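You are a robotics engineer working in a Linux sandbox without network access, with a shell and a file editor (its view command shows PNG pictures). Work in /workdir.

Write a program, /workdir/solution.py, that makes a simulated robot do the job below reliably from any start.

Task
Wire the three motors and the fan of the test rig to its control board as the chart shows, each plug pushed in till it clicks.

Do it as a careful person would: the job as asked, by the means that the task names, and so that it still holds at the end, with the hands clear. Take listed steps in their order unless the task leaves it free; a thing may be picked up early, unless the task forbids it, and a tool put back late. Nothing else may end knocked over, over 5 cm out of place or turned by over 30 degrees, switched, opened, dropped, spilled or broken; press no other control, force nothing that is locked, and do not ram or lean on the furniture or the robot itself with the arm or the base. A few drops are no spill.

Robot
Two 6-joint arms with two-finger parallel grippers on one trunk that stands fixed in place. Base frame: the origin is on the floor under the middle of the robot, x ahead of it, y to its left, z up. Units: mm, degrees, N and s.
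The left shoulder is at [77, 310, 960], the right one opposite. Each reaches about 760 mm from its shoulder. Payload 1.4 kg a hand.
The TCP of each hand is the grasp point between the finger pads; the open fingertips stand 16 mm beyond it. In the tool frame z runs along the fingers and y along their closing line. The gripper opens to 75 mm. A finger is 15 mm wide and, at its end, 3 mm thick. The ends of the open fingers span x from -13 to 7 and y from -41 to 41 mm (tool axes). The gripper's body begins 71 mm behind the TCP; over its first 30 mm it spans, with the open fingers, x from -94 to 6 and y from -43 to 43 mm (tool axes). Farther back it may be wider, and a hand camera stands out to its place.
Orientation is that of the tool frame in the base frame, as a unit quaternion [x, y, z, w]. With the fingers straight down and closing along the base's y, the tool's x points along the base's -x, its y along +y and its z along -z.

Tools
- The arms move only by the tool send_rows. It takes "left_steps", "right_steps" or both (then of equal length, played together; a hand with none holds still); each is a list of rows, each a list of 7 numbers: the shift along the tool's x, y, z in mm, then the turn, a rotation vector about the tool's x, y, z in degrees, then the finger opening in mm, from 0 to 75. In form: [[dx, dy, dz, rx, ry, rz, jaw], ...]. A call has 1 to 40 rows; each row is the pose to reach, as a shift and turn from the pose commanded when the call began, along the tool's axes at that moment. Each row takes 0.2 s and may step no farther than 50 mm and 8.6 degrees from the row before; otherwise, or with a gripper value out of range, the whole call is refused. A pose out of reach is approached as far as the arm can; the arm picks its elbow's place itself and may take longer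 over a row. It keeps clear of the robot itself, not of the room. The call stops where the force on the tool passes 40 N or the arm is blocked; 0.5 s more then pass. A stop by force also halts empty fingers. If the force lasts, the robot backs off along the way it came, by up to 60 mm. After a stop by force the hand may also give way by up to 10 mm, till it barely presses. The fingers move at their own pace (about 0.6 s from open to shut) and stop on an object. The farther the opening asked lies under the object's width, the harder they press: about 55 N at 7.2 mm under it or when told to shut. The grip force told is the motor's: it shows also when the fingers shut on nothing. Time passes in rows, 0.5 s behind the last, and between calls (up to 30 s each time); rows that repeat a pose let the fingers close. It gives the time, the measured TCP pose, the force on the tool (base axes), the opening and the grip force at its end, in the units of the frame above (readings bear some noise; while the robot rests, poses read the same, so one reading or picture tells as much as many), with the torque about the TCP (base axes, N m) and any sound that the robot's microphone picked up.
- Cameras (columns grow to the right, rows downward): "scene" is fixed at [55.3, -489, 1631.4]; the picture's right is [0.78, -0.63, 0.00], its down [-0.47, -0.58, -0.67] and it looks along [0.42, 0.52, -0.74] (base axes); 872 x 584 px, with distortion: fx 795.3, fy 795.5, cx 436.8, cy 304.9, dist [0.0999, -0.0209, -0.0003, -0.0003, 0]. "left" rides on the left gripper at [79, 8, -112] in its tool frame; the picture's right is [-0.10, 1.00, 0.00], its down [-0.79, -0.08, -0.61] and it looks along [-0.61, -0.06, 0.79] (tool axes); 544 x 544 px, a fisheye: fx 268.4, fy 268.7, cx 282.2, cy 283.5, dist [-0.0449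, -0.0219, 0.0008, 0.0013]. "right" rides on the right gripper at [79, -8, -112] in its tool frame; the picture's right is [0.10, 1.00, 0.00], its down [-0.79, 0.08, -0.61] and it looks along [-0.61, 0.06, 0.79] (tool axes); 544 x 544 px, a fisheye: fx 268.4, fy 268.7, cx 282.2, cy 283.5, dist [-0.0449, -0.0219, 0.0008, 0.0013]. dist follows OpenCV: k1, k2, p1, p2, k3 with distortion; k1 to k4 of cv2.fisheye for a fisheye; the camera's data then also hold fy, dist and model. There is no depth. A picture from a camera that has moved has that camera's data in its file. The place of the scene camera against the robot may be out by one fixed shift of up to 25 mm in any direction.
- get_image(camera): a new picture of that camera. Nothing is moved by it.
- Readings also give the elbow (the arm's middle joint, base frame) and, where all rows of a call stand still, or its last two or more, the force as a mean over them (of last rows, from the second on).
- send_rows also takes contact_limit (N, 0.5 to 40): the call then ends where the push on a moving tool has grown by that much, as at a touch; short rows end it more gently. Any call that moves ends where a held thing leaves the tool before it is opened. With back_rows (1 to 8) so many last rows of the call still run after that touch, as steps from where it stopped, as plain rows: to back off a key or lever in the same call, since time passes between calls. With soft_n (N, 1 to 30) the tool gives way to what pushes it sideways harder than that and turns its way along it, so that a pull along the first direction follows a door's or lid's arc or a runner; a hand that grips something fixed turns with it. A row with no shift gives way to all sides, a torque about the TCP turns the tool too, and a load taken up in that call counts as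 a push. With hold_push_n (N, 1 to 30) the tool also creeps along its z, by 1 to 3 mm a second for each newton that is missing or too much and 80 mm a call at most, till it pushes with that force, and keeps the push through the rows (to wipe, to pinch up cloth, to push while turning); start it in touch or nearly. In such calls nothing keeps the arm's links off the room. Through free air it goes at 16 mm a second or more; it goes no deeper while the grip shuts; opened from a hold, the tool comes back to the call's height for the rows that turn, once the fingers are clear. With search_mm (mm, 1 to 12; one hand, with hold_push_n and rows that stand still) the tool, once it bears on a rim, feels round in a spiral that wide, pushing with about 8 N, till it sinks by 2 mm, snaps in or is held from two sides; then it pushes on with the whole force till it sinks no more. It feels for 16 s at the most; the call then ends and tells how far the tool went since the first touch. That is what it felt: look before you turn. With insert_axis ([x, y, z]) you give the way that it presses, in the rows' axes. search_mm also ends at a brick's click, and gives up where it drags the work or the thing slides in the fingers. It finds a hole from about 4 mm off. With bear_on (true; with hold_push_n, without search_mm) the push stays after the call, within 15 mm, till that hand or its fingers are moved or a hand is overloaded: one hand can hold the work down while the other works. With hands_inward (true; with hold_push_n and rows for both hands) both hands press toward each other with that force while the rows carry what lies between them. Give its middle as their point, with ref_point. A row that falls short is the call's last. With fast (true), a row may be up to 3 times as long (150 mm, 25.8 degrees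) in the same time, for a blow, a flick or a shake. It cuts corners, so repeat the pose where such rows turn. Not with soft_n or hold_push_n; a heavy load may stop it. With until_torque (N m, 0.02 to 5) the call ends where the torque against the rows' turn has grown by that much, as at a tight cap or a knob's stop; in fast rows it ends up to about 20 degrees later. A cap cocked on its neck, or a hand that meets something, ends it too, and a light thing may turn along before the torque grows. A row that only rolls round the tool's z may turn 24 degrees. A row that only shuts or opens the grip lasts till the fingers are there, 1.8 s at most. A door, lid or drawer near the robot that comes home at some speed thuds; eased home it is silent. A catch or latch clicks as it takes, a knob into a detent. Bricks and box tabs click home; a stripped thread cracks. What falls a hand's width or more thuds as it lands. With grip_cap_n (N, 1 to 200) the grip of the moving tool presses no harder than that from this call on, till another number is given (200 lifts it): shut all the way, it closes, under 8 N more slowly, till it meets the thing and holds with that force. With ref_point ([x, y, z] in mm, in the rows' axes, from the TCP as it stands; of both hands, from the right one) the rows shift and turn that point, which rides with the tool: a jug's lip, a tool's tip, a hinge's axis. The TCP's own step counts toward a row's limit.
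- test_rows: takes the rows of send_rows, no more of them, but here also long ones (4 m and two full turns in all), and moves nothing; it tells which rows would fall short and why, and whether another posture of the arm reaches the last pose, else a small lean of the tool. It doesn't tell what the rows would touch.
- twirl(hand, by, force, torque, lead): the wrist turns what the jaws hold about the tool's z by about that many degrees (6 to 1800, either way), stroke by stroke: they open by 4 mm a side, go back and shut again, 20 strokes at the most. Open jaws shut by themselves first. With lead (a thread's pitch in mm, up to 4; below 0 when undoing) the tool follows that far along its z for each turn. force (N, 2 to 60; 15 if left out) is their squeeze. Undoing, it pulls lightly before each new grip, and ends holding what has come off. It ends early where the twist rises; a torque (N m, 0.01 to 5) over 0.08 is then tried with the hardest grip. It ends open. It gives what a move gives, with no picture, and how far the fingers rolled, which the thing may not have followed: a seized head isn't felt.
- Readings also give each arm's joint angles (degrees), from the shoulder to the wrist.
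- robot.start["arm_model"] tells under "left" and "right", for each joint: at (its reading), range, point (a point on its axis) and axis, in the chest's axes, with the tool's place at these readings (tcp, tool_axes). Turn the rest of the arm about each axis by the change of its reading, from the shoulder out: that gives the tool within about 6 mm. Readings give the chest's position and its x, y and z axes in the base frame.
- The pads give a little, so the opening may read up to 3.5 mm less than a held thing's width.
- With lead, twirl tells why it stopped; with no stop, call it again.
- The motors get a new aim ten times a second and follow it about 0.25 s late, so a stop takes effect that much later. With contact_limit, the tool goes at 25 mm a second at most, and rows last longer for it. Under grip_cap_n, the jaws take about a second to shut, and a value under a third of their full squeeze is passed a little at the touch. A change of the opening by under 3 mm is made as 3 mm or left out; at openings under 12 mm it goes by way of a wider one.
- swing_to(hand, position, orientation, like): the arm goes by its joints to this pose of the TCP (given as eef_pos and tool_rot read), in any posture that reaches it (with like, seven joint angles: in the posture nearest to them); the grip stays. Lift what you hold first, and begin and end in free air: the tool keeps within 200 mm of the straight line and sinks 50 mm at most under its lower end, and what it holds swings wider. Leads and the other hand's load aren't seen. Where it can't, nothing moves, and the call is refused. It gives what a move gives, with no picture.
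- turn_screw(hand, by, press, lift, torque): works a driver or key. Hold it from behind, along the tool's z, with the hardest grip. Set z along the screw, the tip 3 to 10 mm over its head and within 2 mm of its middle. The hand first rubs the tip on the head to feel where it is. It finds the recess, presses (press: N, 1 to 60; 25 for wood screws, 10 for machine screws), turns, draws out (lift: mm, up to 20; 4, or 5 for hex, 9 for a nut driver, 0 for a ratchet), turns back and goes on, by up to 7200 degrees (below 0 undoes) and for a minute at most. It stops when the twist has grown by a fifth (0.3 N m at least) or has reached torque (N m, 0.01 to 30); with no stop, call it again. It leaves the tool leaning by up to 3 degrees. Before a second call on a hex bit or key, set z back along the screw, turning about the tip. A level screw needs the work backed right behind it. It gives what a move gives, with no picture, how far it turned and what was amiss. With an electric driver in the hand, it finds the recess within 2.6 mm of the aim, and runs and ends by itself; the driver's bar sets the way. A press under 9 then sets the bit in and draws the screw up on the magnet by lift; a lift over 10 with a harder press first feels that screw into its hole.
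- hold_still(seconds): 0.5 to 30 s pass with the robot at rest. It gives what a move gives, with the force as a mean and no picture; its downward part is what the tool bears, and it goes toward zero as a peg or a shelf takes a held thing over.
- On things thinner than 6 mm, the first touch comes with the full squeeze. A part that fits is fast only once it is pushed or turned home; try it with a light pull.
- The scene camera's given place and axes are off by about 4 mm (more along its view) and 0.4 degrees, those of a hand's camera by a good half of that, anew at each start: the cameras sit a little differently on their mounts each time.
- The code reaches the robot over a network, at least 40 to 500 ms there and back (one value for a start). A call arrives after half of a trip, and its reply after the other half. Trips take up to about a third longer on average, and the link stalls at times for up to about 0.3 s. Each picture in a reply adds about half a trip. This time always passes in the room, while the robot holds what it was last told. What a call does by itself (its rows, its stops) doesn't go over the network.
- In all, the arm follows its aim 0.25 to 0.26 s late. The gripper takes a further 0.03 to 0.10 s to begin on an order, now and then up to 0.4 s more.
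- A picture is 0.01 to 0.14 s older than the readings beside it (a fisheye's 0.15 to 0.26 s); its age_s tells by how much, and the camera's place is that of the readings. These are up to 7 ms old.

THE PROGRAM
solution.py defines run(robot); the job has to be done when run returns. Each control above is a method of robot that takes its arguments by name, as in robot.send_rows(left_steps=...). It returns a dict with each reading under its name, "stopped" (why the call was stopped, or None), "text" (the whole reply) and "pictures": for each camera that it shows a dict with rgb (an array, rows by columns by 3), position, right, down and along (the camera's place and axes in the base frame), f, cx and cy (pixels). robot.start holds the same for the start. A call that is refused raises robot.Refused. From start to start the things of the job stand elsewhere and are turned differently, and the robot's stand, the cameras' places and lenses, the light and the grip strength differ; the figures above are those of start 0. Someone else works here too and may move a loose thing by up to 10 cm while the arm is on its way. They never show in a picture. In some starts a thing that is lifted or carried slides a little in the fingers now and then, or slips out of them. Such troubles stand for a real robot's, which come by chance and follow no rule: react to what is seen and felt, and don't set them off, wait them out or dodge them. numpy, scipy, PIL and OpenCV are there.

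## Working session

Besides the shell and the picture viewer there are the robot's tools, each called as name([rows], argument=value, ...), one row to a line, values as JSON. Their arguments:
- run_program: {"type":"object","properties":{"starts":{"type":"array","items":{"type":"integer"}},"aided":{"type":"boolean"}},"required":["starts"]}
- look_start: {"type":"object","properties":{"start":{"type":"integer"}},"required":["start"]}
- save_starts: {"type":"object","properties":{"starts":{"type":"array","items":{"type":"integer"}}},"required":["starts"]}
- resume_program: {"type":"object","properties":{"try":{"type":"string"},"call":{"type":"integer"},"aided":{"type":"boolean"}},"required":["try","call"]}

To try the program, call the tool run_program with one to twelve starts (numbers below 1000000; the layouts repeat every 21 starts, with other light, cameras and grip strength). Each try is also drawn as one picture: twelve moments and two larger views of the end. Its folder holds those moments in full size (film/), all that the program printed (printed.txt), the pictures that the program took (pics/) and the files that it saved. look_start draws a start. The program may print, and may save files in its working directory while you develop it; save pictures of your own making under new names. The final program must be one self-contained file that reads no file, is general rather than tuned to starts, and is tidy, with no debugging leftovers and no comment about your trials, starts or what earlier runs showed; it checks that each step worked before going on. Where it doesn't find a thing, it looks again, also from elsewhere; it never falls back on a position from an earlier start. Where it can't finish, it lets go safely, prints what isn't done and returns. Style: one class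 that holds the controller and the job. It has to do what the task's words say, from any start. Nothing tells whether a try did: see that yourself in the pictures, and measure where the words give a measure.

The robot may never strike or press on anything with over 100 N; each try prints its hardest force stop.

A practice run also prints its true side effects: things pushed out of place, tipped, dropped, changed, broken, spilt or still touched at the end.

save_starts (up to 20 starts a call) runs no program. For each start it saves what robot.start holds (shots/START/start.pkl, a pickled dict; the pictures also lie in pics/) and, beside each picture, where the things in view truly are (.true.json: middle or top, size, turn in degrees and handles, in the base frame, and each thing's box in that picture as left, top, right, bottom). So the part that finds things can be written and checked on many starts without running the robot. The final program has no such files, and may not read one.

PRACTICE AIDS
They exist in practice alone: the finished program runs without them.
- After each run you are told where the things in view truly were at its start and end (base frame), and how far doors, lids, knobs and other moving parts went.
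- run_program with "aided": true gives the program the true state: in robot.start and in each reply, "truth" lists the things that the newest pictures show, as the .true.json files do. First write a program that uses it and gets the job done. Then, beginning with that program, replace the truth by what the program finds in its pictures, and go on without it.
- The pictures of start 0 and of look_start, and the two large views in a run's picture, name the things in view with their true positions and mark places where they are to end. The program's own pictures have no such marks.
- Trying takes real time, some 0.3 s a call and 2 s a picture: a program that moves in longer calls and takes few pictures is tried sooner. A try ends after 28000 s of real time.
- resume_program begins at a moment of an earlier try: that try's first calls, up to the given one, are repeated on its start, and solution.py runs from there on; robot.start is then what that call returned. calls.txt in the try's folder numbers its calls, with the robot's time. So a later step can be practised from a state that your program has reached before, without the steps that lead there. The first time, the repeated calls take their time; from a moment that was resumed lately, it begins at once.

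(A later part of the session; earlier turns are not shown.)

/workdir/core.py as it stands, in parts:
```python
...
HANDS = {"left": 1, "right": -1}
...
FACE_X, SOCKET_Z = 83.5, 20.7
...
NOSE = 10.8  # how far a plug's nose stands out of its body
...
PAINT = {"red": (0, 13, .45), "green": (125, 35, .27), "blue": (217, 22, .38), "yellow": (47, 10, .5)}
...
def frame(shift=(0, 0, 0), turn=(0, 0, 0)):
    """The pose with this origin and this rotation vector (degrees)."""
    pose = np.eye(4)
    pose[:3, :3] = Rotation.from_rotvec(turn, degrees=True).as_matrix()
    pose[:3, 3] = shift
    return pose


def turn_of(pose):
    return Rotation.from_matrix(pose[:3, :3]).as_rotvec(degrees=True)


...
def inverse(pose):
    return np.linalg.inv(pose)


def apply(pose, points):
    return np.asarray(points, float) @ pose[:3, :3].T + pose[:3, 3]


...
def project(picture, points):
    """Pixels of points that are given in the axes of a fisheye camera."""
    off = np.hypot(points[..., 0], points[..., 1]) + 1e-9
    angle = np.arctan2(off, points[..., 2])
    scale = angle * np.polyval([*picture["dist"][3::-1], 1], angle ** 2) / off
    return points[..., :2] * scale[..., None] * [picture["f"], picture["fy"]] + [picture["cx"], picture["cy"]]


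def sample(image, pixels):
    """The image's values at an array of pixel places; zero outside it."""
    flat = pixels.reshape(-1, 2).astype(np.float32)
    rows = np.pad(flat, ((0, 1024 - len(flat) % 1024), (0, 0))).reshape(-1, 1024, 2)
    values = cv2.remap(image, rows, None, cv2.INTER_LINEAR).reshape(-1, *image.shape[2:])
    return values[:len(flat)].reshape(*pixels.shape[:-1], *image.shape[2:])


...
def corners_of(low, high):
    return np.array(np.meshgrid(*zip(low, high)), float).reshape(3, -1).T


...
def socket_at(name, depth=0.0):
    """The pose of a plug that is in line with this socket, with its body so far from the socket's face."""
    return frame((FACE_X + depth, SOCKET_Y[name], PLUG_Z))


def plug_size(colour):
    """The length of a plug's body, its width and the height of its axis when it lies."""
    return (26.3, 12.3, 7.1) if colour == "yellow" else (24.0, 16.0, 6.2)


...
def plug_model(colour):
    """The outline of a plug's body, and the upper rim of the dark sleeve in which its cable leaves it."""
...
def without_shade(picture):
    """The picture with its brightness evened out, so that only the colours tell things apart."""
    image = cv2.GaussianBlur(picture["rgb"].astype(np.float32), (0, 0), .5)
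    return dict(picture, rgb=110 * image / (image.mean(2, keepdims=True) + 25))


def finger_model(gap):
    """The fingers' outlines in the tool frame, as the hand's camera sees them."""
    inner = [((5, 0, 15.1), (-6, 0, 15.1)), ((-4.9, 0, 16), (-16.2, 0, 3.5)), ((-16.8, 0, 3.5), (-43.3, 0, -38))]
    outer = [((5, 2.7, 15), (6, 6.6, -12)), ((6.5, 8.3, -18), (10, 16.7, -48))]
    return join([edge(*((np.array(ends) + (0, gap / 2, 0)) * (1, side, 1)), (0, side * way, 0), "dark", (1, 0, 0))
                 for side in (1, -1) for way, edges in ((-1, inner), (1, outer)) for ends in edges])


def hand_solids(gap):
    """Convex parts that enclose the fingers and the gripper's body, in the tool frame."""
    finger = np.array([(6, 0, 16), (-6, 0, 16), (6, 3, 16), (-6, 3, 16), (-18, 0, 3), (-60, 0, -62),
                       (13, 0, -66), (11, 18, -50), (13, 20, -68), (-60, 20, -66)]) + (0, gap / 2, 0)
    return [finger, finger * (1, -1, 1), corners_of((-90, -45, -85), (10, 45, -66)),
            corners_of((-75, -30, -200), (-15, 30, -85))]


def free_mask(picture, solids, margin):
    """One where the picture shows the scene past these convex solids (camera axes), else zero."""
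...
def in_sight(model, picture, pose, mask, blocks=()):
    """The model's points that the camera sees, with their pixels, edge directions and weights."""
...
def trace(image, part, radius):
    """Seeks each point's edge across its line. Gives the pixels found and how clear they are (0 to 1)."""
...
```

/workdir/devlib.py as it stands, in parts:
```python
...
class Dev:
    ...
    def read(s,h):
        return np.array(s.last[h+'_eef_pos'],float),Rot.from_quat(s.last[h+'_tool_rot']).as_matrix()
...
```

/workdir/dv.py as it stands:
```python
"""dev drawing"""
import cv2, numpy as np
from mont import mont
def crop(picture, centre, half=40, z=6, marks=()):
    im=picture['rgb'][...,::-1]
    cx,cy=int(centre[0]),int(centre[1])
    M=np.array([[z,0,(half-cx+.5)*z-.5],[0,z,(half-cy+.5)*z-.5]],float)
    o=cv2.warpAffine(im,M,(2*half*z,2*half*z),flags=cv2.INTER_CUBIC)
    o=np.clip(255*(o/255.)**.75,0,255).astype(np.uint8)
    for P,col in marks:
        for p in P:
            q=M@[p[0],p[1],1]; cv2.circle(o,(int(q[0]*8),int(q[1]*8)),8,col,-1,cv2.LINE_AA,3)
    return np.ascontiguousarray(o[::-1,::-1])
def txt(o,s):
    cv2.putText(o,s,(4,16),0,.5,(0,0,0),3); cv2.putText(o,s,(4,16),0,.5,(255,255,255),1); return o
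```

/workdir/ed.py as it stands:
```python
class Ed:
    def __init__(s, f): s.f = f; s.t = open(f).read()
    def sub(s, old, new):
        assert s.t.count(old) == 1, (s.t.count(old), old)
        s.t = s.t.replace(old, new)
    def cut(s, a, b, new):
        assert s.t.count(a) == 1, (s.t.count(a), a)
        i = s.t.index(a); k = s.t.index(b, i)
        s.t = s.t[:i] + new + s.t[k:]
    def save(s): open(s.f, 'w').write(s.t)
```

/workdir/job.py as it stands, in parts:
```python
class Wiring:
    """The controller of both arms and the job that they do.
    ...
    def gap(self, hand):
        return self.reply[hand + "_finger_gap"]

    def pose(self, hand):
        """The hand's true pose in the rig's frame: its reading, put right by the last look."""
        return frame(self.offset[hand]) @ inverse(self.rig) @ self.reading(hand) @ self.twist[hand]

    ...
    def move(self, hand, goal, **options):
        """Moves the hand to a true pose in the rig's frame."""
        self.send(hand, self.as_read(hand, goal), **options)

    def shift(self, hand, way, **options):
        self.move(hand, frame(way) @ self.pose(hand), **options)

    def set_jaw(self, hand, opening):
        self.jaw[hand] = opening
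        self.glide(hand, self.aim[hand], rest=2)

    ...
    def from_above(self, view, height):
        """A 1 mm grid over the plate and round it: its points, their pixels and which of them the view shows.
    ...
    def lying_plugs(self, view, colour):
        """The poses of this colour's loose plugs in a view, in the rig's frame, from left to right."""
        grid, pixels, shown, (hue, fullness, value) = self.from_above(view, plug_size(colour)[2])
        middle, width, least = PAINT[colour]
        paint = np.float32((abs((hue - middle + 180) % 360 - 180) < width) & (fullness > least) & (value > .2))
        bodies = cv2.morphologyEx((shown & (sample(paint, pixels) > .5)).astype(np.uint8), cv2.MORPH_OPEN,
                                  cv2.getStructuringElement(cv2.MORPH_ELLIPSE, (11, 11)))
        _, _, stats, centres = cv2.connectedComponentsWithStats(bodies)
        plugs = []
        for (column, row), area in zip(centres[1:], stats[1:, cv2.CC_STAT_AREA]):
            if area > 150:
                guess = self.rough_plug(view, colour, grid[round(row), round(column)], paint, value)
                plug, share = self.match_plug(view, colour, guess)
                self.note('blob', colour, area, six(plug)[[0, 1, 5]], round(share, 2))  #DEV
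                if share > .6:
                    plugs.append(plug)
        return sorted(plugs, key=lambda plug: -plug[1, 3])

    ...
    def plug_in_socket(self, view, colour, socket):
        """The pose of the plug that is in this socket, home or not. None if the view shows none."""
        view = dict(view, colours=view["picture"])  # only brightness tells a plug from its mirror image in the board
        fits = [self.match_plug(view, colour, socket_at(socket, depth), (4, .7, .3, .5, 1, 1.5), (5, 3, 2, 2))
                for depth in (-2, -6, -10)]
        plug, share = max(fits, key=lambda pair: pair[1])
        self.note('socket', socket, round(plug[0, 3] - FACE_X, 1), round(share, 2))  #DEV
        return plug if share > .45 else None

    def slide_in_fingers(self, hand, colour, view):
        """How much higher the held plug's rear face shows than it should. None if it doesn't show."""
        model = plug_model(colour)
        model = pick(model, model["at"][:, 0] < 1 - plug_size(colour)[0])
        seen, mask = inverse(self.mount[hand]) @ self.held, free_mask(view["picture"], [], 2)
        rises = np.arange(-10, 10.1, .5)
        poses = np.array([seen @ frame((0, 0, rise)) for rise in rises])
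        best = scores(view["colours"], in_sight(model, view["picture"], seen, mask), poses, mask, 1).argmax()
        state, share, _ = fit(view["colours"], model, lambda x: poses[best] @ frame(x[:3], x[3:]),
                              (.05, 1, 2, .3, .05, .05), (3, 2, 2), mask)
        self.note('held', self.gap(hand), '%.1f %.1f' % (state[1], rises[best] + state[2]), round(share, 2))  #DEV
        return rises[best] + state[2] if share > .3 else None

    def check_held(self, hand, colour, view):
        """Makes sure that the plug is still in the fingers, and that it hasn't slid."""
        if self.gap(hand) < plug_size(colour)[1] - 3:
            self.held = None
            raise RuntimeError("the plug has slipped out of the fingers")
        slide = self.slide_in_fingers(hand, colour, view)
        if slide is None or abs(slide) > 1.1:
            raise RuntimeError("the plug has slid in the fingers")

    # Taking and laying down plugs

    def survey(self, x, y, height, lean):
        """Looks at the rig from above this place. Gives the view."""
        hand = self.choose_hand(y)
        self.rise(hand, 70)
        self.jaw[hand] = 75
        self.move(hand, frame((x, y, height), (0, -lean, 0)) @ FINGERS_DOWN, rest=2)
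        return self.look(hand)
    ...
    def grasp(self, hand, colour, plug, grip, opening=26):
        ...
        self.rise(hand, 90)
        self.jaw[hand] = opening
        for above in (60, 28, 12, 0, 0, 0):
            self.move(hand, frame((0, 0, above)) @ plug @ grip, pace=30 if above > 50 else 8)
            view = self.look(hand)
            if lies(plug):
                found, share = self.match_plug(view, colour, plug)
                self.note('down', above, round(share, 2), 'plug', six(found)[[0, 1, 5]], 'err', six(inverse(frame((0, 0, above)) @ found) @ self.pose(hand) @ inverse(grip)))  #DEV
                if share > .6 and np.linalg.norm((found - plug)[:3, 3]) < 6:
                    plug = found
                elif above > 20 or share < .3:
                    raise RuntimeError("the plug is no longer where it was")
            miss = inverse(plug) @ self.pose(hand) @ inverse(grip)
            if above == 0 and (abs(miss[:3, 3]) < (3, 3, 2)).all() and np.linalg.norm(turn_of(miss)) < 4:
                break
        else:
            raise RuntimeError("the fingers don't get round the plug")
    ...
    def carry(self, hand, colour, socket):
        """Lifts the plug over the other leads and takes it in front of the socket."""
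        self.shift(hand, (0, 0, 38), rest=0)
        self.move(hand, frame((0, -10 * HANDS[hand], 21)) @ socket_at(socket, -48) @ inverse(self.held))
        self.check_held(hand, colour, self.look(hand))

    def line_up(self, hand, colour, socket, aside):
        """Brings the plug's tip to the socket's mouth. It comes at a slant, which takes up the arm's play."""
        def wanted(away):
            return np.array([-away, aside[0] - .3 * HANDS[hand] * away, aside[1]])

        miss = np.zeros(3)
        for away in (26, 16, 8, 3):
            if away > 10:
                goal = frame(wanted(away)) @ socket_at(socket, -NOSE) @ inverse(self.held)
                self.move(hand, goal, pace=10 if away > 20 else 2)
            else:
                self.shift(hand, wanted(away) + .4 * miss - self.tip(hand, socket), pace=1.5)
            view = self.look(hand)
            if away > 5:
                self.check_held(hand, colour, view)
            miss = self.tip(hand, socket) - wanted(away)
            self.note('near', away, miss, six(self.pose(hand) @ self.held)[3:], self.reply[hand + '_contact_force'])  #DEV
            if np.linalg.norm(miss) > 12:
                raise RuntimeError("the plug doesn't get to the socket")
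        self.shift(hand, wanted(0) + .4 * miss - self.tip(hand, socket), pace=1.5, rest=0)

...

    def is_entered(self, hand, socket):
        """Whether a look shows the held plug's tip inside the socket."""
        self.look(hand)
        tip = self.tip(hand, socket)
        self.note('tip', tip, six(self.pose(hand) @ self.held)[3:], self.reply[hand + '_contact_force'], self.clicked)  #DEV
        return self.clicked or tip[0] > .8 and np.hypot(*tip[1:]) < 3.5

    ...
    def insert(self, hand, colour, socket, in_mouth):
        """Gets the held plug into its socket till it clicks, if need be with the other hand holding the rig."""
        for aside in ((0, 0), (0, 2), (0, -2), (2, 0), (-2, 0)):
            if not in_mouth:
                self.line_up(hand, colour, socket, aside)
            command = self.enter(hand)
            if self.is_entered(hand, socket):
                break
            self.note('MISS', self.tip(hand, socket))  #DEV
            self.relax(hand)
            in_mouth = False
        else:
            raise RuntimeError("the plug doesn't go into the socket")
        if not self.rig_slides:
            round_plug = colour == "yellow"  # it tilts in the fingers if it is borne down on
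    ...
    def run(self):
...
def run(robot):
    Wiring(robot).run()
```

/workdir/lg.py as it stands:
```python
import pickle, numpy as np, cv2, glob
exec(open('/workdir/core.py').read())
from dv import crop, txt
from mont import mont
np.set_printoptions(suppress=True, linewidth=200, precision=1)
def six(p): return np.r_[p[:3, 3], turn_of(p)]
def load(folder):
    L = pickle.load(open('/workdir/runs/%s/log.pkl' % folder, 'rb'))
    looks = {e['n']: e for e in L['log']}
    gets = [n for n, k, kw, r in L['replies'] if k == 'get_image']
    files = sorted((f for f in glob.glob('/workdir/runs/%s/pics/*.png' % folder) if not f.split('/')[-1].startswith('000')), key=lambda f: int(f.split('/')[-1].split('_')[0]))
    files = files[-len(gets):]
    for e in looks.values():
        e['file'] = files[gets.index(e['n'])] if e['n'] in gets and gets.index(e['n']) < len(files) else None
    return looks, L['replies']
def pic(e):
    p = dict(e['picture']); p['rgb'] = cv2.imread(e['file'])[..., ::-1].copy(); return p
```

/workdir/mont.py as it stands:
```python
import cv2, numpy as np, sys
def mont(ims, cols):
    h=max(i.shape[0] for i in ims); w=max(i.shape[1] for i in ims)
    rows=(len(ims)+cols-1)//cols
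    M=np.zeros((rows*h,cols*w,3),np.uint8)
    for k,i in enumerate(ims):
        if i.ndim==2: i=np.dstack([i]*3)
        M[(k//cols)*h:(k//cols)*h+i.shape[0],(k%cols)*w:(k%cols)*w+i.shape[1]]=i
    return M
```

run_program(starts=[13,15,16,17,18,19,20,0])

```text
start 13: the program ran to its end; ended at 436 s after 300 calls; force stops 0; side effects: none; picture: runs/025_start13/film.png
truly, at the start (base frame, mm): green lead middle [331.0, 338.0, 757.0]; green plug middle [427.0, 388.0, 760.0], turned -90.0 degrees; green plug middle [428.0, 288.0, 760.0], turned -90.0 degrees; red lead middle [332.0, 182.0, 757.0]; red plug middle [428.0, 233.0, 760.0], turned -90.0 degrees; red plug middle [429.0, 133.0, 760.0], turned -90.0 degrees; blue lead middle [334.0, 28.0, 757.0]; blue plug middle [430.0, 78.0, 760.0], turned -90.0 degrees; blue plug middle [431.0, -22.0, 760.0], turned -90.0 degrees; fan lead middle [374.0, -157.0, 756.0]; yellow plug middle [431.0, -97.0, 761.0], turned -90.0 degrees; test rig middle [417.0, 103.0, 782.0], turned -90.0 degrees; wiring chart middle [690.0, 80.0, 873.0], turned -91.0 degrees
truly, at the end (base frame, mm): green lead middle [408.0, 236.0, 769.0]; green plug middle [488.0, 348.0, 776.0], turned -87.0 degrees; green plug middle [490.0, 126.0, 776.0], turned -92.0 degrees; red lead middle [392.0, 210.0, 764.0]; red plug middle [489.0, 254.0, 776.0], turned -90.0 degrees; red plug middle [489.0, 167.0, 776.0], turned -89.0 degrees; blue lead middle [396.0, 18.0, 764.0]; blue plug middle [490.0, 83.0, 776.0], turned -88.0 degrees; blue plug middle [491.0, -46.0, 776.0], turned -90.0 degrees; fan lead middle [405.0, -69.0, 760.0]; yellow plug middle [491.0, 41.0, 776.0], turned -90.0 degrees; test rig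 middle [417.0, 103.0, 782.0], turned -90.0 degrees
22 18 22 20 20 22 20

start 15: the program ran to its end; ended at 395 s after 281 calls; force stops 0; side effects: none; picture: runs/025_start15/film.png
truly, at the start (base frame, mm): green lead middle [325.0, 50.0, 757.0]; green plug middle [423.0, 98.0, 760.0], turned -91.0 degrees; green plug middle [421.0, -2.0, 760.0], turned -91.0 degrees; red lead middle [322.0, -105.0, 757.0]; red plug middle [420.0, -57.0, 760.0], turned -91.0 degrees; red plug middle [418.0, -157.0, 760.0], turned -91.0 degrees; blue lead middle [319.0, -260.0, 757.0]; blue plug middle [416.0, -212.0, 760.0], turned -91.0 degrees; blue plug middle [414.0, -312.0, 760.0], turned -91.0 degrees; fan lead middle [354.0, -445.0, 756.0]; yellow plug middle [413.0, -387.0, 761.0], turned -91.0 degrees; test rig middle [404.0, -187.0, 782.0], turned -91.0 degrees; wiring chart middle [690.0, -230.0, 873.0], turned -90.0 degrees
truly, at the end (base frame, mm): green lead middle [399.0, -54.0, 769.0]; green plug middle [482.0, 56.0, 776.0], turned -89.0 degrees; green plug middle [477.0, -167.0, 776.0], turned -93.0 degrees; red lead middle [383.0, -78.0, 764.0]; red plug middle [480.0, -38.0, 776.0], turned -93.0 degrees; red plug middle [478.0, -125.0, 776.0], turned -91.0 degrees; blue lead middle [381.0, -272.0, 764.0]; blue plug middle [477.0, -209.0, 776.0], turned -90.0 degrees; blue plug middle [474.0, -338.0, 776.0], turned -92.0 degrees; fan lead middle [387.0, -359.0, 760.0]; yellow plug middle [476.0, -251.0, 776.0], turned -92.0 degrees; test rig middle [404.0, -187.0, 782.0], turned -91.0 degrees; wiring chart middle [690.0, -230.0, 873.0], turned -90.0 degrees
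14 16 16 18 20 20 16

start 16: the program ran to its end; ended at 474 s after 307 calls; force stops 0; side effects: none; picture: runs/025_start16/film.png
truly, at the start (base frame, mm): green lead middle [351.0, 145.0, 757.0]; green plug middle [448.0, 195.0, 760.0], turned -90.0 degrees; green plug middle [448.0, 95.0, 760.0], turned -90.0 degrees; red lead middle [351.0, -10.0, 757.0]; red plug middle [448.0, 40.0, 760.0], turned -90.0 degrees; red plug middle [447.0, -60.0, 760.0], turned -90.0 degrees; blue lead middle [351.0, -165.0, 757.0]; blue plug middle [447.0, -115.0, 760.0], turned -90.0 degrees; blue plug middle [447.0, -215.0, 760.0], turned -90.0 degrees; fan lead middle [389.0, -350.0, 756.0]; yellow plug middle [448.0, -290.0, 761.0], turned -90.0 degrees; test rig middle [434.0, -90.0, 782.0], turned -90.0 degrees; wiring chart middle [690.0, -130.0, 873.0], turned -90.0 degrees
truly, at the end (base frame, mm): green lead middle [431.0, 42.0, 769.0]; green plug middle [511.0, 155.0, 776.0], turned -87.0 degrees; green plug middle [514.0, -68.0, 776.0], turned -93.0 degrees; red lead middle [416.0, 16.0, 764.0]; red plug middle [512.0, 60.0, 776.0], turned -90.0 degrees; red plug middle [514.0, -27.0, 776.0], turned -89.0 degrees; blue lead middle [422.0, -176.0, 764.0]; blue plug middle [515.0, -111.0, 776.0], turned -88.0 degrees; blue plug middle [517.0, -240.0, 776.0], turned -90.0 degrees; fan lead middle [431.0, -263.0, 759.0]; yellow plug middle [516.0, -153.0, 775.0], turned -89.0 degrees; test rig middle [442.0, -91.0, 782.0], turned -89.0 degrees; wiring chart middle [690.0, -130.0, 873.0], turned -90.0 degrees
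18 16 16 16 22 20 20! 20b

start 17: the program ran to its end; ended at 366 s after 308 calls; force stops 0; side effects: none; picture: runs/025_start17/film.png
truly, at the start (base frame, mm): green lead middle [301.0, 95.0, 757.0]; green plug middle [398.0, 145.0, 760.0], turned -90.0 degrees; green plug middle [398.0, 45.0, 760.0], turned -90.0 degrees; red lead middle [301.0, -60.0, 757.0]; red plug middle [397.0, -10.0, 760.0], turned -90.0 degrees; red plug middle [397.0, -110.0, 760.0], turned -90.0 degrees; blue lead middle [301.0, -215.0, 757.0]; blue plug middle [397.0, -165.0, 760.0], turned -90.0 degrees; blue plug middle [397.0, -265.0, 760.0], turned -90.0 degrees; fan lead middle [339.0, -400.0, 756.0]; yellow plug middle [398.0, -340.0, 761.0], turned -90.0 degrees; test rig middle [384.0, -140.0, 782.0], turned -90.0 degrees; wiring chart middle [646.0, -170.0, 873.0], turned -89.0 degrees
truly, at the end (base frame, mm): green lead middle [377.0, -8.0, 768.0]; green plug middle [457.0, 104.0, 776.0], turned -86.0 degrees; green plug middle [458.0, -119.0, 776.0], turned -92.0 degrees; red lead middle [361.0, -33.0, 764.0]; red plug middle [458.0, 10.0, 776.0], turned -91.0 degrees; red plug middle [458.0, -77.0, 776.0], turned -90.0 degrees; blue lead middle [363.0, -225.0, 764.0]; blue plug middle [458.0, -161.0, 776.0], turned -90.0 degrees; blue plug middle [458.0, -290.0, 776.0], turned -90.0 degrees; fan lead middle [371.0, -312.0, 760.0]; yellow plug middle [458.0, -203.0, 776.0], turned -90.0 degrees; test rig middle [385.0, -140.0, 782.0], turned -90.0 degrees; wiring chart middle [646.0, -170.0, 873.0], turned -89.0 degrees
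board Y: the plug has slid in the fingers
14 20 14 18 18 24 14

start 18: the program ran to its end; ended at 526 s after 311 calls; force stops 0; side effects: none; picture: runs/025_start18/film.png
truly, at the start (base frame, mm): green lead middle [296.0, 195.0, 757.0]; green plug middle [393.0, 244.0, 760.0], turned -91.0 degrees; green plug middle [392.0, 144.0, 760.0], turned -91.0 degrees; red lead middle [294.0, 40.0, 757.0]; red plug middle [391.0, 89.0, 760.0], turned -91.0 degrees; red plug middle [390.0, -11.0, 760.0], turned -91.0 degrees; blue lead middle [293.0, -115.0, 757.0]; blue plug middle [390.0, -66.0, 760.0], turned -91.0 degrees; blue plug middle [389.0, -166.0, 760.0], turned -91.0 degrees; fan lead middle [329.0, -300.0, 756.0]; yellow plug middle [388.0, -241.0, 761.0], turned -91.0 degrees; test rig middle [377.0, -41.0, 782.0], turned -91.0 degrees; wiring chart middle [640.0, -80.0, 873.0], turned -90.0 degrees
truly, at the end (base frame, mm): green lead middle [376.0, 92.0, 769.0]; green plug middle [456.0, 203.0, 776.0], turned -87.0 degrees; green plug middle [458.0, -19.0, 776.0], turned -93.0 degrees; red lead middle [361.0, 66.0, 764.0]; red plug middle [457.0, 109.0, 776.0], turned -91.0 degrees; red plug middle [458.0, 22.0, 776.0], turned -89.0 degrees; blue lead middle [364.0, -127.0, 764.0]; blue plug middle [458.0, -62.0, 776.0], turned -89.0 degrees; blue plug middle [459.0, -191.0, 776.0], turned -90.0 degrees; fan lead middle [373.0, -212.0, 760.0]; yellow plug middle [459.0, -104.0, 777.0], turned -91.0 degrees; test rig middle [385.0, -41.0, 782.0], turned -90.0 degrees; wiring chart middle [640.0, -80.0, 873.0], turned -90.0 degrees
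22 18 18 20 22 16 20! 22b

start 19: the program ran to its end; ended at 407 s after 301 calls; force stops 0; side effects: none; picture: runs/025_start19/film.png
truly, at the start (base frame, mm): green lead middle [325.0, 94.0, 757.0]; green plug middle [422.0, 143.0, 760.0], turned -91.0 degrees; green plug middle [421.0, 43.0, 760.0], turned -91.0 degrees; red lead middle [323.0, -61.0, 757.0]; red plug middle [420.0, -12.0, 760.0], turned -91.0 degrees; red plug middle [419.0, -112.0, 760.0], turned -91.0 degrees; blue lead middle [321.0, -216.0, 757.0]; blue plug middle [418.0, -167.0, 760.0], turned -91.0 degrees; blue plug middle [417.0, -267.0, 760.0], turned -91.0 degrees; fan lead middle [358.0, -401.0, 756.0]; yellow plug middle [416.0, -342.0, 761.0], turned -91.0 degrees; test rig middle [406.0, -142.0, 782.0], turned -91.0 degrees; wiring chart middle [706.0, -170.0, 873.0], turned -90.0 degrees
truly, at the end (base frame, mm): green lead middle [403.0, -10.0, 769.0]; green plug middle [484.0, 101.0, 776.0], turned -88.0 degrees; green plug middle [483.0, -121.0, 776.0], turned -93.0 degrees; red lead middle [387.0, -35.0, 764.0]; red plug middle [484.0, 7.0, 776.0], turned -91.0 degrees; red plug middle [483.0, -80.0, 776.0], turned -90.0 degrees; blue lead middle [388.0, -227.0, 764.0]; blue plug middle [483.0, -164.0, 776.0], turned -90.0 degrees; blue plug middle [481.0, -293.0, 776.0], turned -91.0 degrees; fan lead middle [395.0, -315.0, 760.0]; yellow plug middle [482.0, -206.0, 776.0], turned -90.0 degrees; test rig middle [410.0, -142.0, 782.0], turned -90.0 degrees; wiring chart middle [706.0, -170.0, 873.0], turned -90.0 degrees
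22 18 20 18 20 18 18

start 20: the program ran to its end; ended at 425 s after 288 calls; force stops 0; side effects: none; picture: runs/025_start20/film.png
truly, at the start (base frame, mm): green lead middle [351.0, 145.0, 757.0]; green plug middle [448.0, 195.0, 760.0], turned -90.0 degrees; green plug middle [448.0, 95.0, 760.0], turned -90.0 degrees; red lead middle [351.0, -10.0, 757.0]; red plug middle [448.0, 40.0, 760.0], turned -90.0 degrees; red plug middle [447.0, -60.0, 760.0], turned -90.0 degrees; blue lead middle [351.0, -165.0, 757.0]; blue plug middle [447.0, -115.0, 760.0], turned -90.0 degrees; blue plug middle [447.0, -215.0, 760.0], turned -90.0 degrees; fan lead middle [389.0, -350.0, 756.0]; yellow plug middle [448.0, -290.0, 761.0], turned -90.0 degrees; test rig middle [434.0, -90.0, 782.0], turned -90.0 degrees; wiring chart middle [696.0, -115.0, 873.0], turned -90.0 degrees
truly, at the end (base frame, mm): green lead middle [427.0, 43.0, 769.0]; green plug middle [508.0, 154.0, 776.0], turned -88.0 degrees; green plug middle [507.0, -69.0, 776.0], turned -93.0 degrees; red lead middle [411.0, 18.0, 764.0]; red plug middle [508.0, 60.0, 776.0], turned -91.0 degrees; red plug middle [508.0, -27.0, 776.0], turned -90.0 degrees; blue lead middle [413.0, -176.0, 764.0]; blue plug middle [507.0, -112.0, 776.0], turned -88.0 degrees; blue plug middle [508.0, -240.0, 776.0], turned -90.0 degrees; fan lead middle [421.0, -263.0, 760.0]; yellow plug middle [508.0, -153.0, 776.0], turned -90.0 degrees; test rig middle [435.0, -90.0, 782.0], turned -90.0 degrees; wiring chart middle [696.0, -115.0, 873.0], turned -90.0 degrees
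16 16 16 16 20 22 18

start 0: the program ran to its end; ended at 406 s after 283 calls; force stops 0; side effects: none; picture: runs/025_start0/film.png
truly, at the start (base frame, mm): green lead middle [380.0, 198.0, 757.0]; green plug middle [478.0, 246.0, 760.0], turned -91.0 degrees; green plug middle [475.0, 146.0, 760.0], turned -91.0 degrees; red lead middle [376.0, 43.0, 757.0]; red plug middle [474.0, 91.0, 760.0], turned -91.0 degrees; red plug middle [472.0, -9.0, 760.0], turned -91.0 degrees; blue lead middle [372.0, -111.0, 757.0]; blue plug middle [470.0, -64.0, 760.0], turned -91.0 degrees; blue plug middle [468.0, -164.0, 760.0], turned -91.0 degrees; fan lead middle [406.0, -297.0, 756.0]; yellow plug middle [466.0, -239.0, 761.0], turned -91.0 degrees
truly, at the end (base frame, mm): green lead middle [454.0, 94.0, 769.0]; green plug middle [537.0, 204.0, 776.0], turned -89.0 degrees; green plug middle [532.0, -19.0, 776.0], turned -93.0 degrees; red lead middle [437.0, 69.0, 764.0]; red plug middle [535.0, 110.0, 776.0], turned -92.0 degrees; red plug middle [533.0, 22.0, 776.0], turned -91.0 degrees; blue lead middle [435.0, -124.0, 764.0]; blue plug middle [531.0, -62.0, 776.0], turned -91.0 degrees; blue plug middle [528.0, -191.0, 776.0], turned -92.0 degrees; fan lead middle [441.0, -210.0, 760.0]; yellow plug middle [530.0, -104.0, 776.0], turned -92.0 degrees; test rig middle [459.0, -39.0, 782.0], turned -91.0 degrees
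18 14 16 20 16 18 18
```

```bash
cd /workdir; grep -B9 -A3 trouble runs/025_start17/trace.txt | cut -c1-140
cat > st.py <<'EOF'
import sys, re, glob, numpy as np
rows = {}
for f in sorted(sum((glob.glob('/workdir/runs/%s*/trace.txt' % a) for a in sys.argv[1:]), [])):
    name = f.split('/')[-2]
    for l in open(f):
        t = l.replace('[', ' ').replace(']', ' ').replace(',', ' ').split()
        add = lambda k, v: rows.setdefault(k, []).append((v, name, t[0]))
        if t[1] == '!!':
            if 'snap' not in l: print(name, l.strip()[:140])
            continue
        if t[2] == 'calib': add('calib share', float(t[-1])); continue
        add('rig share', float(t[1]))
        if t[2] == 'held': add('held |z|', -abs(float(t[5]))); add('held share', float(t[6]))
        if t[2] == 'blob': add('blob share', float(t[-1])); add('blob area', float(t[4]))
        if t[2] == 'down': add('down share', float(t[4]))
        if t[2] == 'socket':
            if float(t[-1]) > .45: add('socket depth', float(t[-2])); add('socket share', float(t[-1]))
            else: add('empty share', -float(t[-1]))
        if t[2] == 'shut': add('gap', -min(abs(float(t[3]) - 16), abs(float(t[3]) - 12.3))); add('grip', float(t[4]))
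        if t[2] == 'tip' and t[-1] == 'True': add('seated tip', float(t[3]))
        if t[2] == 'tip' and t[-1] == 'False': add('entered tip', float(t[3])); add('entered off', -np.hypot(float(t[4]), float(t[5])))
        if t[2] in ('MISS', 'LOST', 'trouble'): print(name, l.strip()[:140])
for k, v in rows.items():
    v.sort(); print('%-13s n=%d med %.2f worst' % (k, len(v), v[len(v) // 2][0]), ['%.2f %s:%s' % (a, b[4:].replace('start', ''), c) for a, b, c in v[:5]])
EOF
python st.py 025
cat > v3.py <<'EOF'
from lg import *
import sys
looks, replies = load(sys.argv[1]); ims = []
for n in map(int, sys.argv[2:]):
    n = min(k for k in looks if k >= n)
    e = looks[n]; p = pic(e)
    c = project(p, apply(inverse(e['mount']), (0, 0, 15)))
    ims.append(txt(crop(p, c, 50, 4), '%d' % n))
cv2.imwrite('view/a.png', mont(ims, 3))
EOF
n=$(grep trouble runs/025_start17/trace.txt | cut -d' ' -f1); python v3.py 025_start17 $((n-5)) $((n-3)) $n
```

```text
121 0.96 socket board Y -2.0 0.0
121 0.96 blob green 578 [ 20.6 186.3  15.6] 0.74
123 0.90 down 60 0.86 plug [ 20.6 185.2  13. ] err [ 1.4 -2.5 -4.3 -0.3 -0.1  3. ]
125 0.84 down 28 0.89 plug [ 20.8 185.1  11.8] err [ 1.9  1.   1.7  0.1 -0.4  1.3]
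127 0.83 down 12 0.91 plug [ 20.9 185.1  11.8] err [ 0.2 -0.8  0.3  0.  -0.  -0.2]
129 0.81 down 0 1.0 plug [ 21.1 184.6  10.8] err [ 0.9  1.2  0.7  0.2 -0.3  0.8]
131 0.79 shut 16.0 54.2 [-0.7  0.  -0.5  0.   0.   0. ]
131 0.79 held 16.0 -0.0 -0.1 1.0
134 0.91 held 15.8 0.4 -2.0 0.75
134 0.91 trouble board Y the plug has slid in the fingers
143 0.96 socket board Y -2.0 0.0
143 0.96 blob green 600 [ 26.3 181.    0.3] 0.91
145 0.90 down 60 0.95 plug [ 26.3 181.1   2.1] err [-0.4 -5.8 -1.7 -0.2 -0.3 -0.8]
025_start17 134 0.91 trouble board Y the plug has slid in the fingers
calib share   n=16 med 0.94 worst ['0.81 17:4', '0.87 15:4', '0.88 19:4', '0.90 0:4', '0.90 16:4']
rig share     n=1477 med 0.88 worst ['0.64 19:263', '0.64 19:263', '0.69 19:142', '0.69 19:142', '0.69 19:269']
empty share   n=62 med -0.00 worst ['-0.40 16:196', '-0.36 19:209', '-0.32 0:193', '-0.31 17:217', '-0.29 13:199']
blob share    n=89 med 0.87 worst ['0.51 19:130', '0.51 19:87', '0.53 19:6', '0.56 19:169', '0.56 19:87']
blob area     n=89 med 462.00 worst ['393.00 0:230', '397.00 17:257', '404.00 16:234', '407.00 19:248', '410.00 15:229']
down share    n=228 med 0.97 worst ['0.80 16:129', '0.81 13:249', '0.82 13:245', '0.82 15:118', '0.82 19:217']
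gap           n=57 med -0.00 worst ['-0.70 16:244', '-0.20 0:16', '-0.20 0:53', '-0.20 16:16', '-0.20 16:93']
grip          n=57 med 55.50 worst ['49.40 20:91', '49.70 20:130', '49.80 20:54', '50.20 20:16', '50.20 20:245']
held |z|      n=282 med -0.10 worst ['-2.00 17:134', '-0.80 19:145', '-0.80 19:184', '-0.60 16:131', '-0.60 19:151']
held share    n=282 med 0.89 worst ['0.56 19:263', '0.58 19:184', '0.61 13:251', '0.61 13:256', '0.61 13:260']
entered tip   n=58 med 2.70 worst ['0.90 0:217', '0.90 20:220', '1.30 15:215', '1.30 19:74', '1.40 13:106']
entered off   n=58 med -0.50 worst ['-2.60 18:269', '-1.17 18:30', '-0.92 19:195', '-0.91 16:30', '-0.85 19:272']
seated tip    n=56 med 8.10 worst ['5.90 19:242', '6.60 16:113', '6.60 16:228', '6.80 18:231', '6.90 0:224']
socket depth  n=112 med -2.50 worst ['-3.80 20:276', '-3.30 20:280', '-3.20 13:195', '-3.20 18:199', '-3.10 15:273']
socket share  n=112 med 0.94 worst ['0.68 13:292', '0.73 20:276', '0.74 16:297', '0.75 19:207', '0.76 0:271']
```

View /workdir/view/a.png

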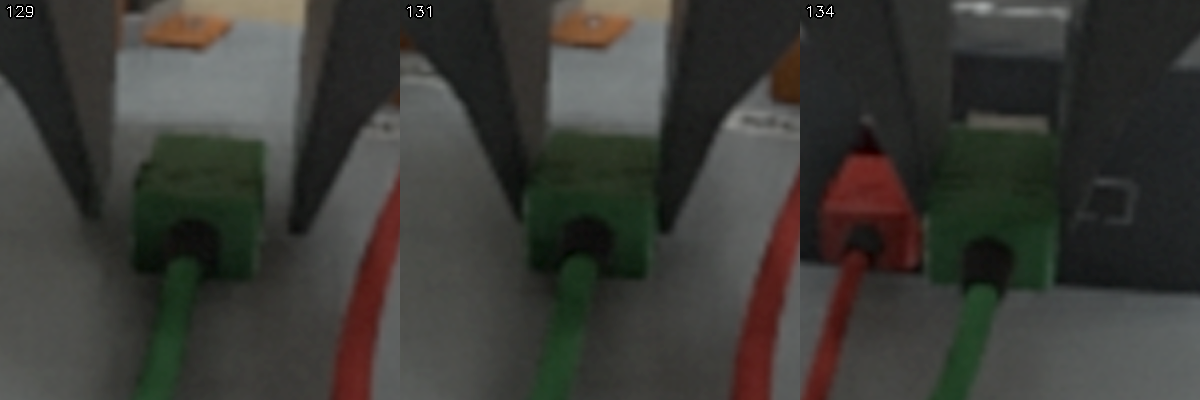

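```bash
cd /workdir && grep -E "blob|socket" runs/025_start19/trace.txt | head -42 | cut -c1-100
cat > v4.py <<'EOF'
from lg import *
import sys
exec(open('/workdir/job.py').read().split('def run(robot)')[0])
class W(Wiring):
    def __init__(s, e): s.plugged = e['plugged']; s.found = []
    def note(s, *a): pass
    def match_plug(s, view, colour, guess, *a):
        r = Wiring.match_plug(view, colour, guess, *a); s.found.append((guess, *r)); return r
ims = []
for a in sys.argv[1:]:
    folder, ns = a.split(':'); looks, replies = load(folder)
    for n in map(int, ns.split(',')):
        e = looks[n]; p = pic(e); w = W(e)
        view = dict(picture=p, colours=without_shade(p), seen=e['seen'], mask=free_mask(p, [apply(inverse(e['mount']), s) for s in hand_solids(e['gap'])], 2))
        w.lying_plugs(view, e['colour'])
        for g, pl, sh in w.found:
            part = in_sight(plug_model(e['colour']), p, e['seen'] @ pl, view['mask'])
            raw = Wiring.match_plug(dict(view, colours=p), e['colour'], g)
            print(n, six(g)[[0, 1, 5]], six(pl)[[0, 1, 5]], round(sh, 2), 'raw', six(raw[0])[[0, 1, 5]], round(raw[1], 2))
            ims.append(txt(crop(p, project(p, apply(e['seen'] @ pl, (-12, 0, 0))), 30, 5, [(part['pixel'][::2], (255, 255, 255))]), '%d %.2f' % (n, sh)))
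cv2.imwrite('view/a.png', mont(ims, 4))
EOF
python v4.py 025_start19:6,87,130,169
```

```text
6 0.90 socket motor X -11.4 0.18
6 0.90 blob red 477 [20.4 30.1 -0.8] 0.53
6 0.90 blob red 475 [ 20.8 130.5   0.7] 0.91
9 0.91 socket motor X -11.9 0.22
9 0.91 blob red 693 [21.7 30.3  0.5] 0.89
9 0.91 blob red 550 [ 21.4 129.9  -0.2] 0.9
46 0.87 socket motor X -2.8 0.96
50 0.92 socket board X -2.0 0.0
50 0.92 blob red 462 [ 24.5  24.9 -17.2] 0.89
85 0.90 socket board X -2.3 0.81
87 0.86 socket motor Y -4.2 0.18
87 0.86 blob green 544 [ 19.6 284.3  -0.5] 0.51
87 0.86 blob green 449 [ 20.1 185.5   1.3] 0.56
90 0.90 socket motor Y -3.5 0.25
90 0.90 blob green 458 [ 21.  184.8  -0.6] 0.67
90 0.90 blob green 427 [ 20.9 284.9   0. ] 0.94
126 0.82 socket motor Y -2.6 1.0
130 0.89 socket board Y -2.0 0.0
130 0.89 blob green 468 [ 32.2 173.7   8. ] 0.51
132 0.84 socket board Y -2.0 0.02
132 0.84 blob green 428 [ 33.1 174.2   6.7] 0.82
167 0.90 socket board Y -2.4 0.82
169 0.89 socket board Z -1.8 0.0
169 0.89 blob blue 414 [  20.8 -125.1    0.1] 0.86
169 0.89 blob blue 462 [ 20.3 -24.9   0.7] 0.56
171 0.89 socket board Z -2.1 0.0
171 0.89 blob blue 556 [  20.  -124.9   -0.1] 0.71
171 0.89 blob blue 438 [ 20.2 -25.6  -1.1] 0.74
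207 0.90 socket board Z -2.1 0.75
209 0.84 socket motor Z -3.7 0.36
209 0.84 blob blue 445 [  24.4 -128.2   -9.1] 0.59
211 0.90 socket motor Z -3.5 0.29
211 0.90 blob blue 449 [  23.8 -130.   -15.6] 0.76
246 0.77 socket motor Z -2.9 0.87
248 0.88 socket board FAN -2.0 0.0
248 0.88 blob yellow 407 [  20.3 -199.6    0.3] 0.86
283 0.88 socket board FAN -2.5 0.79
285 0.82 socket motor Z -2.9 0.84
287 0.91 socket board FAN -2.5 0.99
289 0.92 socket board Z -3.0 0.77
291 0.95 socket board Y -2.1 0.77
293 0.93 socket board X -3.1 0.78
6 [20. 30.  0.] [20.4 30.1 -0.8] 0.53 raw [21.  29.9 -0.3] 0.68
6 [ 22. 130.   0.] [ 20.8 130.5   0.7] 0.91 raw [ 21.1 130.6   0.4] 0.93
87 [ 21. 284.   0.] [ 19.6 284.3  -0.5] 0.51 raw [ 20.2 285.4   0.2] 0.85
87 [ 22. 186.   0.] [ 20.1 185.5   1.3] 0.56 raw [ 20.6 185.3  -0. ] 0.69
130 [ 32.9 174.7   8. ] [ 32.2 173.7   8. ] 0.51 raw [ 32.9 174.7   8.1] 0.63
169 [  21. -125.    0.] [  20.8 -125.1    0.1] 0.86 raw [  21.4 -125.3   -0.1] 0.9
169 [ 20. -26.   0.] [ 20.3 -24.9   0.7] 0.56 raw [ 20.8 -24.9   0.2] 0.73
```

View /workdir/view/a.png

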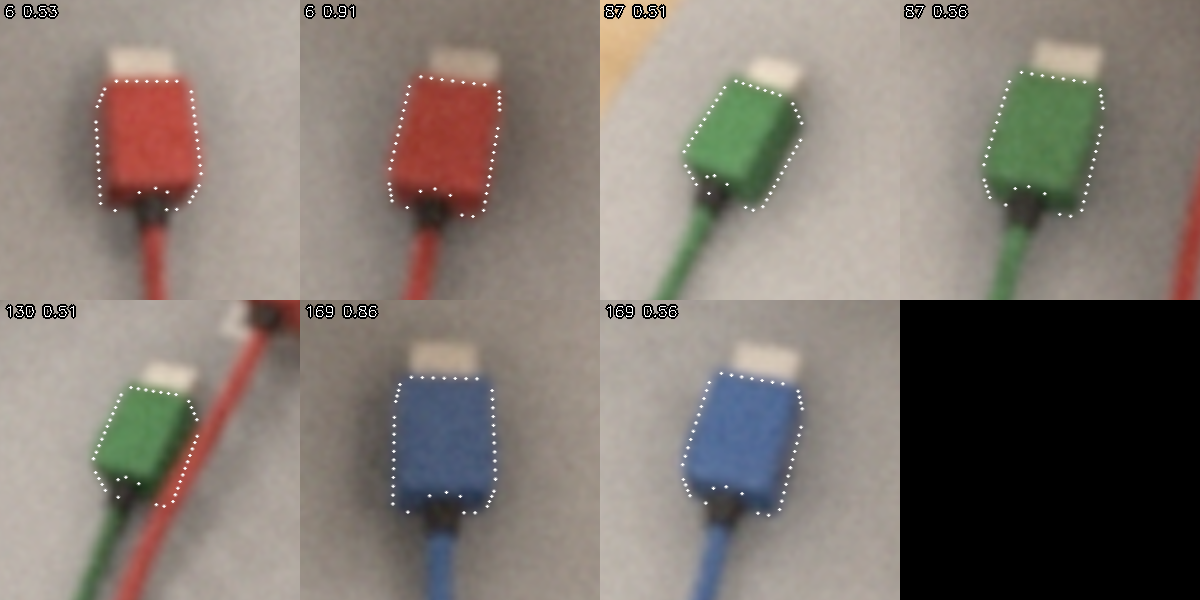

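```bash
cd /workdir && python - <<'EOF'
from ed import Ed
c = Ed('core.py')
c.sub("def finger_model(gap):", '''def paint_in(hsv, colour):
    """One where a picture's hue, saturation and brightness are those of this colour's plugs, else zero."""
    (hue, fullness, value), (middle, width, least) = hsv, PAINT[colour]
    return np.float32((abs((hue - middle + 180) % 360 - 180) < width) & (fullness > least) & (value > .2))


def finger_model(gap):''')
c.save()
j = Ed('job.py')
j.cut("        grid, pixels, shown, (hue, fullness, value) = self.from_above(view, plug_size", "        bodies = ", '''        grid, pixels, shown, hsv = self.from_above(view, plug_size(colour)[2])
        paint = paint_in(hsv, colour)
''')
j.sub("            if area > 150:", "            if 150 < area < 1500:")
j.sub("grid[round(row), round(column)], paint, value)", "grid[round(row), round(column)], paint, hsv[2])")
j.sub("                if share > .6:\n                    plugs.append(plug)", "                if share > .4:\n                    plugs.append(plug)")
j.sub("if share > .6 and np.linalg.norm((found", "if share > .5 and np.linalg.norm((found")
j.cut("        self.note('socket', socket", "    def slide_in_fingers", '''        body = project(view["picture"], apply(view["seen"] @ plug, corners_of((-20, -3, -3), (-6, 3, 3))))
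        painted = sample(paint_in(self.from_above(view, 0)[3], colour), body).mean()
        self.note('socket', socket, round(painted, 2), round(plug[0, 3] - FACE_X, 1), round(share, 2))  #DEV
        return plug if share > .45 and painted > .3 else None

''')
j.cut("    def check_held(", "    # Taking and laying", '''    def check_held(self, hand, colour, view=None):
        """Makes sure that the plug is still in the fingers and, by a view, that it hasn't slid."""
        if self.gap(hand) < plug_size(colour)[1] - 3:
            self.held = None
            raise RuntimeError("the plug has slipped out of the fingers")
        slide = self.slide_in_fingers(hand, colour, view) if view else 0
        if slide is None or abs(slide) > 1.1:
            raise RuntimeError("the plug has slid in the fingers")

''')
j.sub("""            if away > 5:
                self.check_held(hand, colour, view)
""", """            self.check_held(hand, colour, view)
""")
j.sub("""        self.shift(hand, (0, 0, 38), rest=0)
""", """        self.shift(hand, (0, 0, 38), rest=0)
        self.check_held(hand, colour)
""")
j.sub('''    def is_entered(self, hand, socket):
        """Whether a look shows the held plug's tip inside the socket."""
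''', '''    def is_entered(self, hand, colour, socket):
        """Whether a look shows the held plug's tip inside the socket."""
        self.check_held(hand, colour)
''')
j.t = j.t.replace("self.is_entered(hand, socket)", "self.is_entered(hand, colour, socket)")
j.sub("tip[0] > .8 and", "tip[0] > .3 and")
j.save()
EOF
cat > drop.py <<'EOF'

# ---- fault injection ----
_Dev = Dev
class Dev(_Dev):
    done = set(); rng = None
    def drop(s, hand):
        s.set_jaw(hand, 30); s.set_jaw(hand, 0); s.note('DROP at', six(s.pose(hand) @ s.held)[:3])
    def carry(s, hand, colour, socket):
        if s.rng is None: s.rng = np.random.default_rng(int(abs(s.robot.start['left_eef_pos'][0]) * 1000))
        if socket not in s.done:
            s.done.add(socket)
            u = s.rng.uniform(0, 1.6)
            s.shift(hand, (0, 0, 38), rest=0)
            goal = frame((0, -10 * HANDS[hand], 21)) @ socket_at(socket, -48) @ inverse(s.held)
            way = inverse(s.pose(hand)) @ goal; k = min(u, 1)
            s.move(hand, s.pose(hand) @ frame(k * way[:3, 3], k * turn_of(way)))
            if u > 1:
                s.move(hand, socket_at(socket, -NOSE - s.rng.uniform(4, 26)) @ inverse(s.held), pace=8)
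            s.drop(hand); s.check_held(hand, colour)
        _Dev.carry(s, hand, colour, socket)
EOF
cat core.py job.py dev.py drop.py > solution.py && python -c "import solution"
```

```text
(no output)
```

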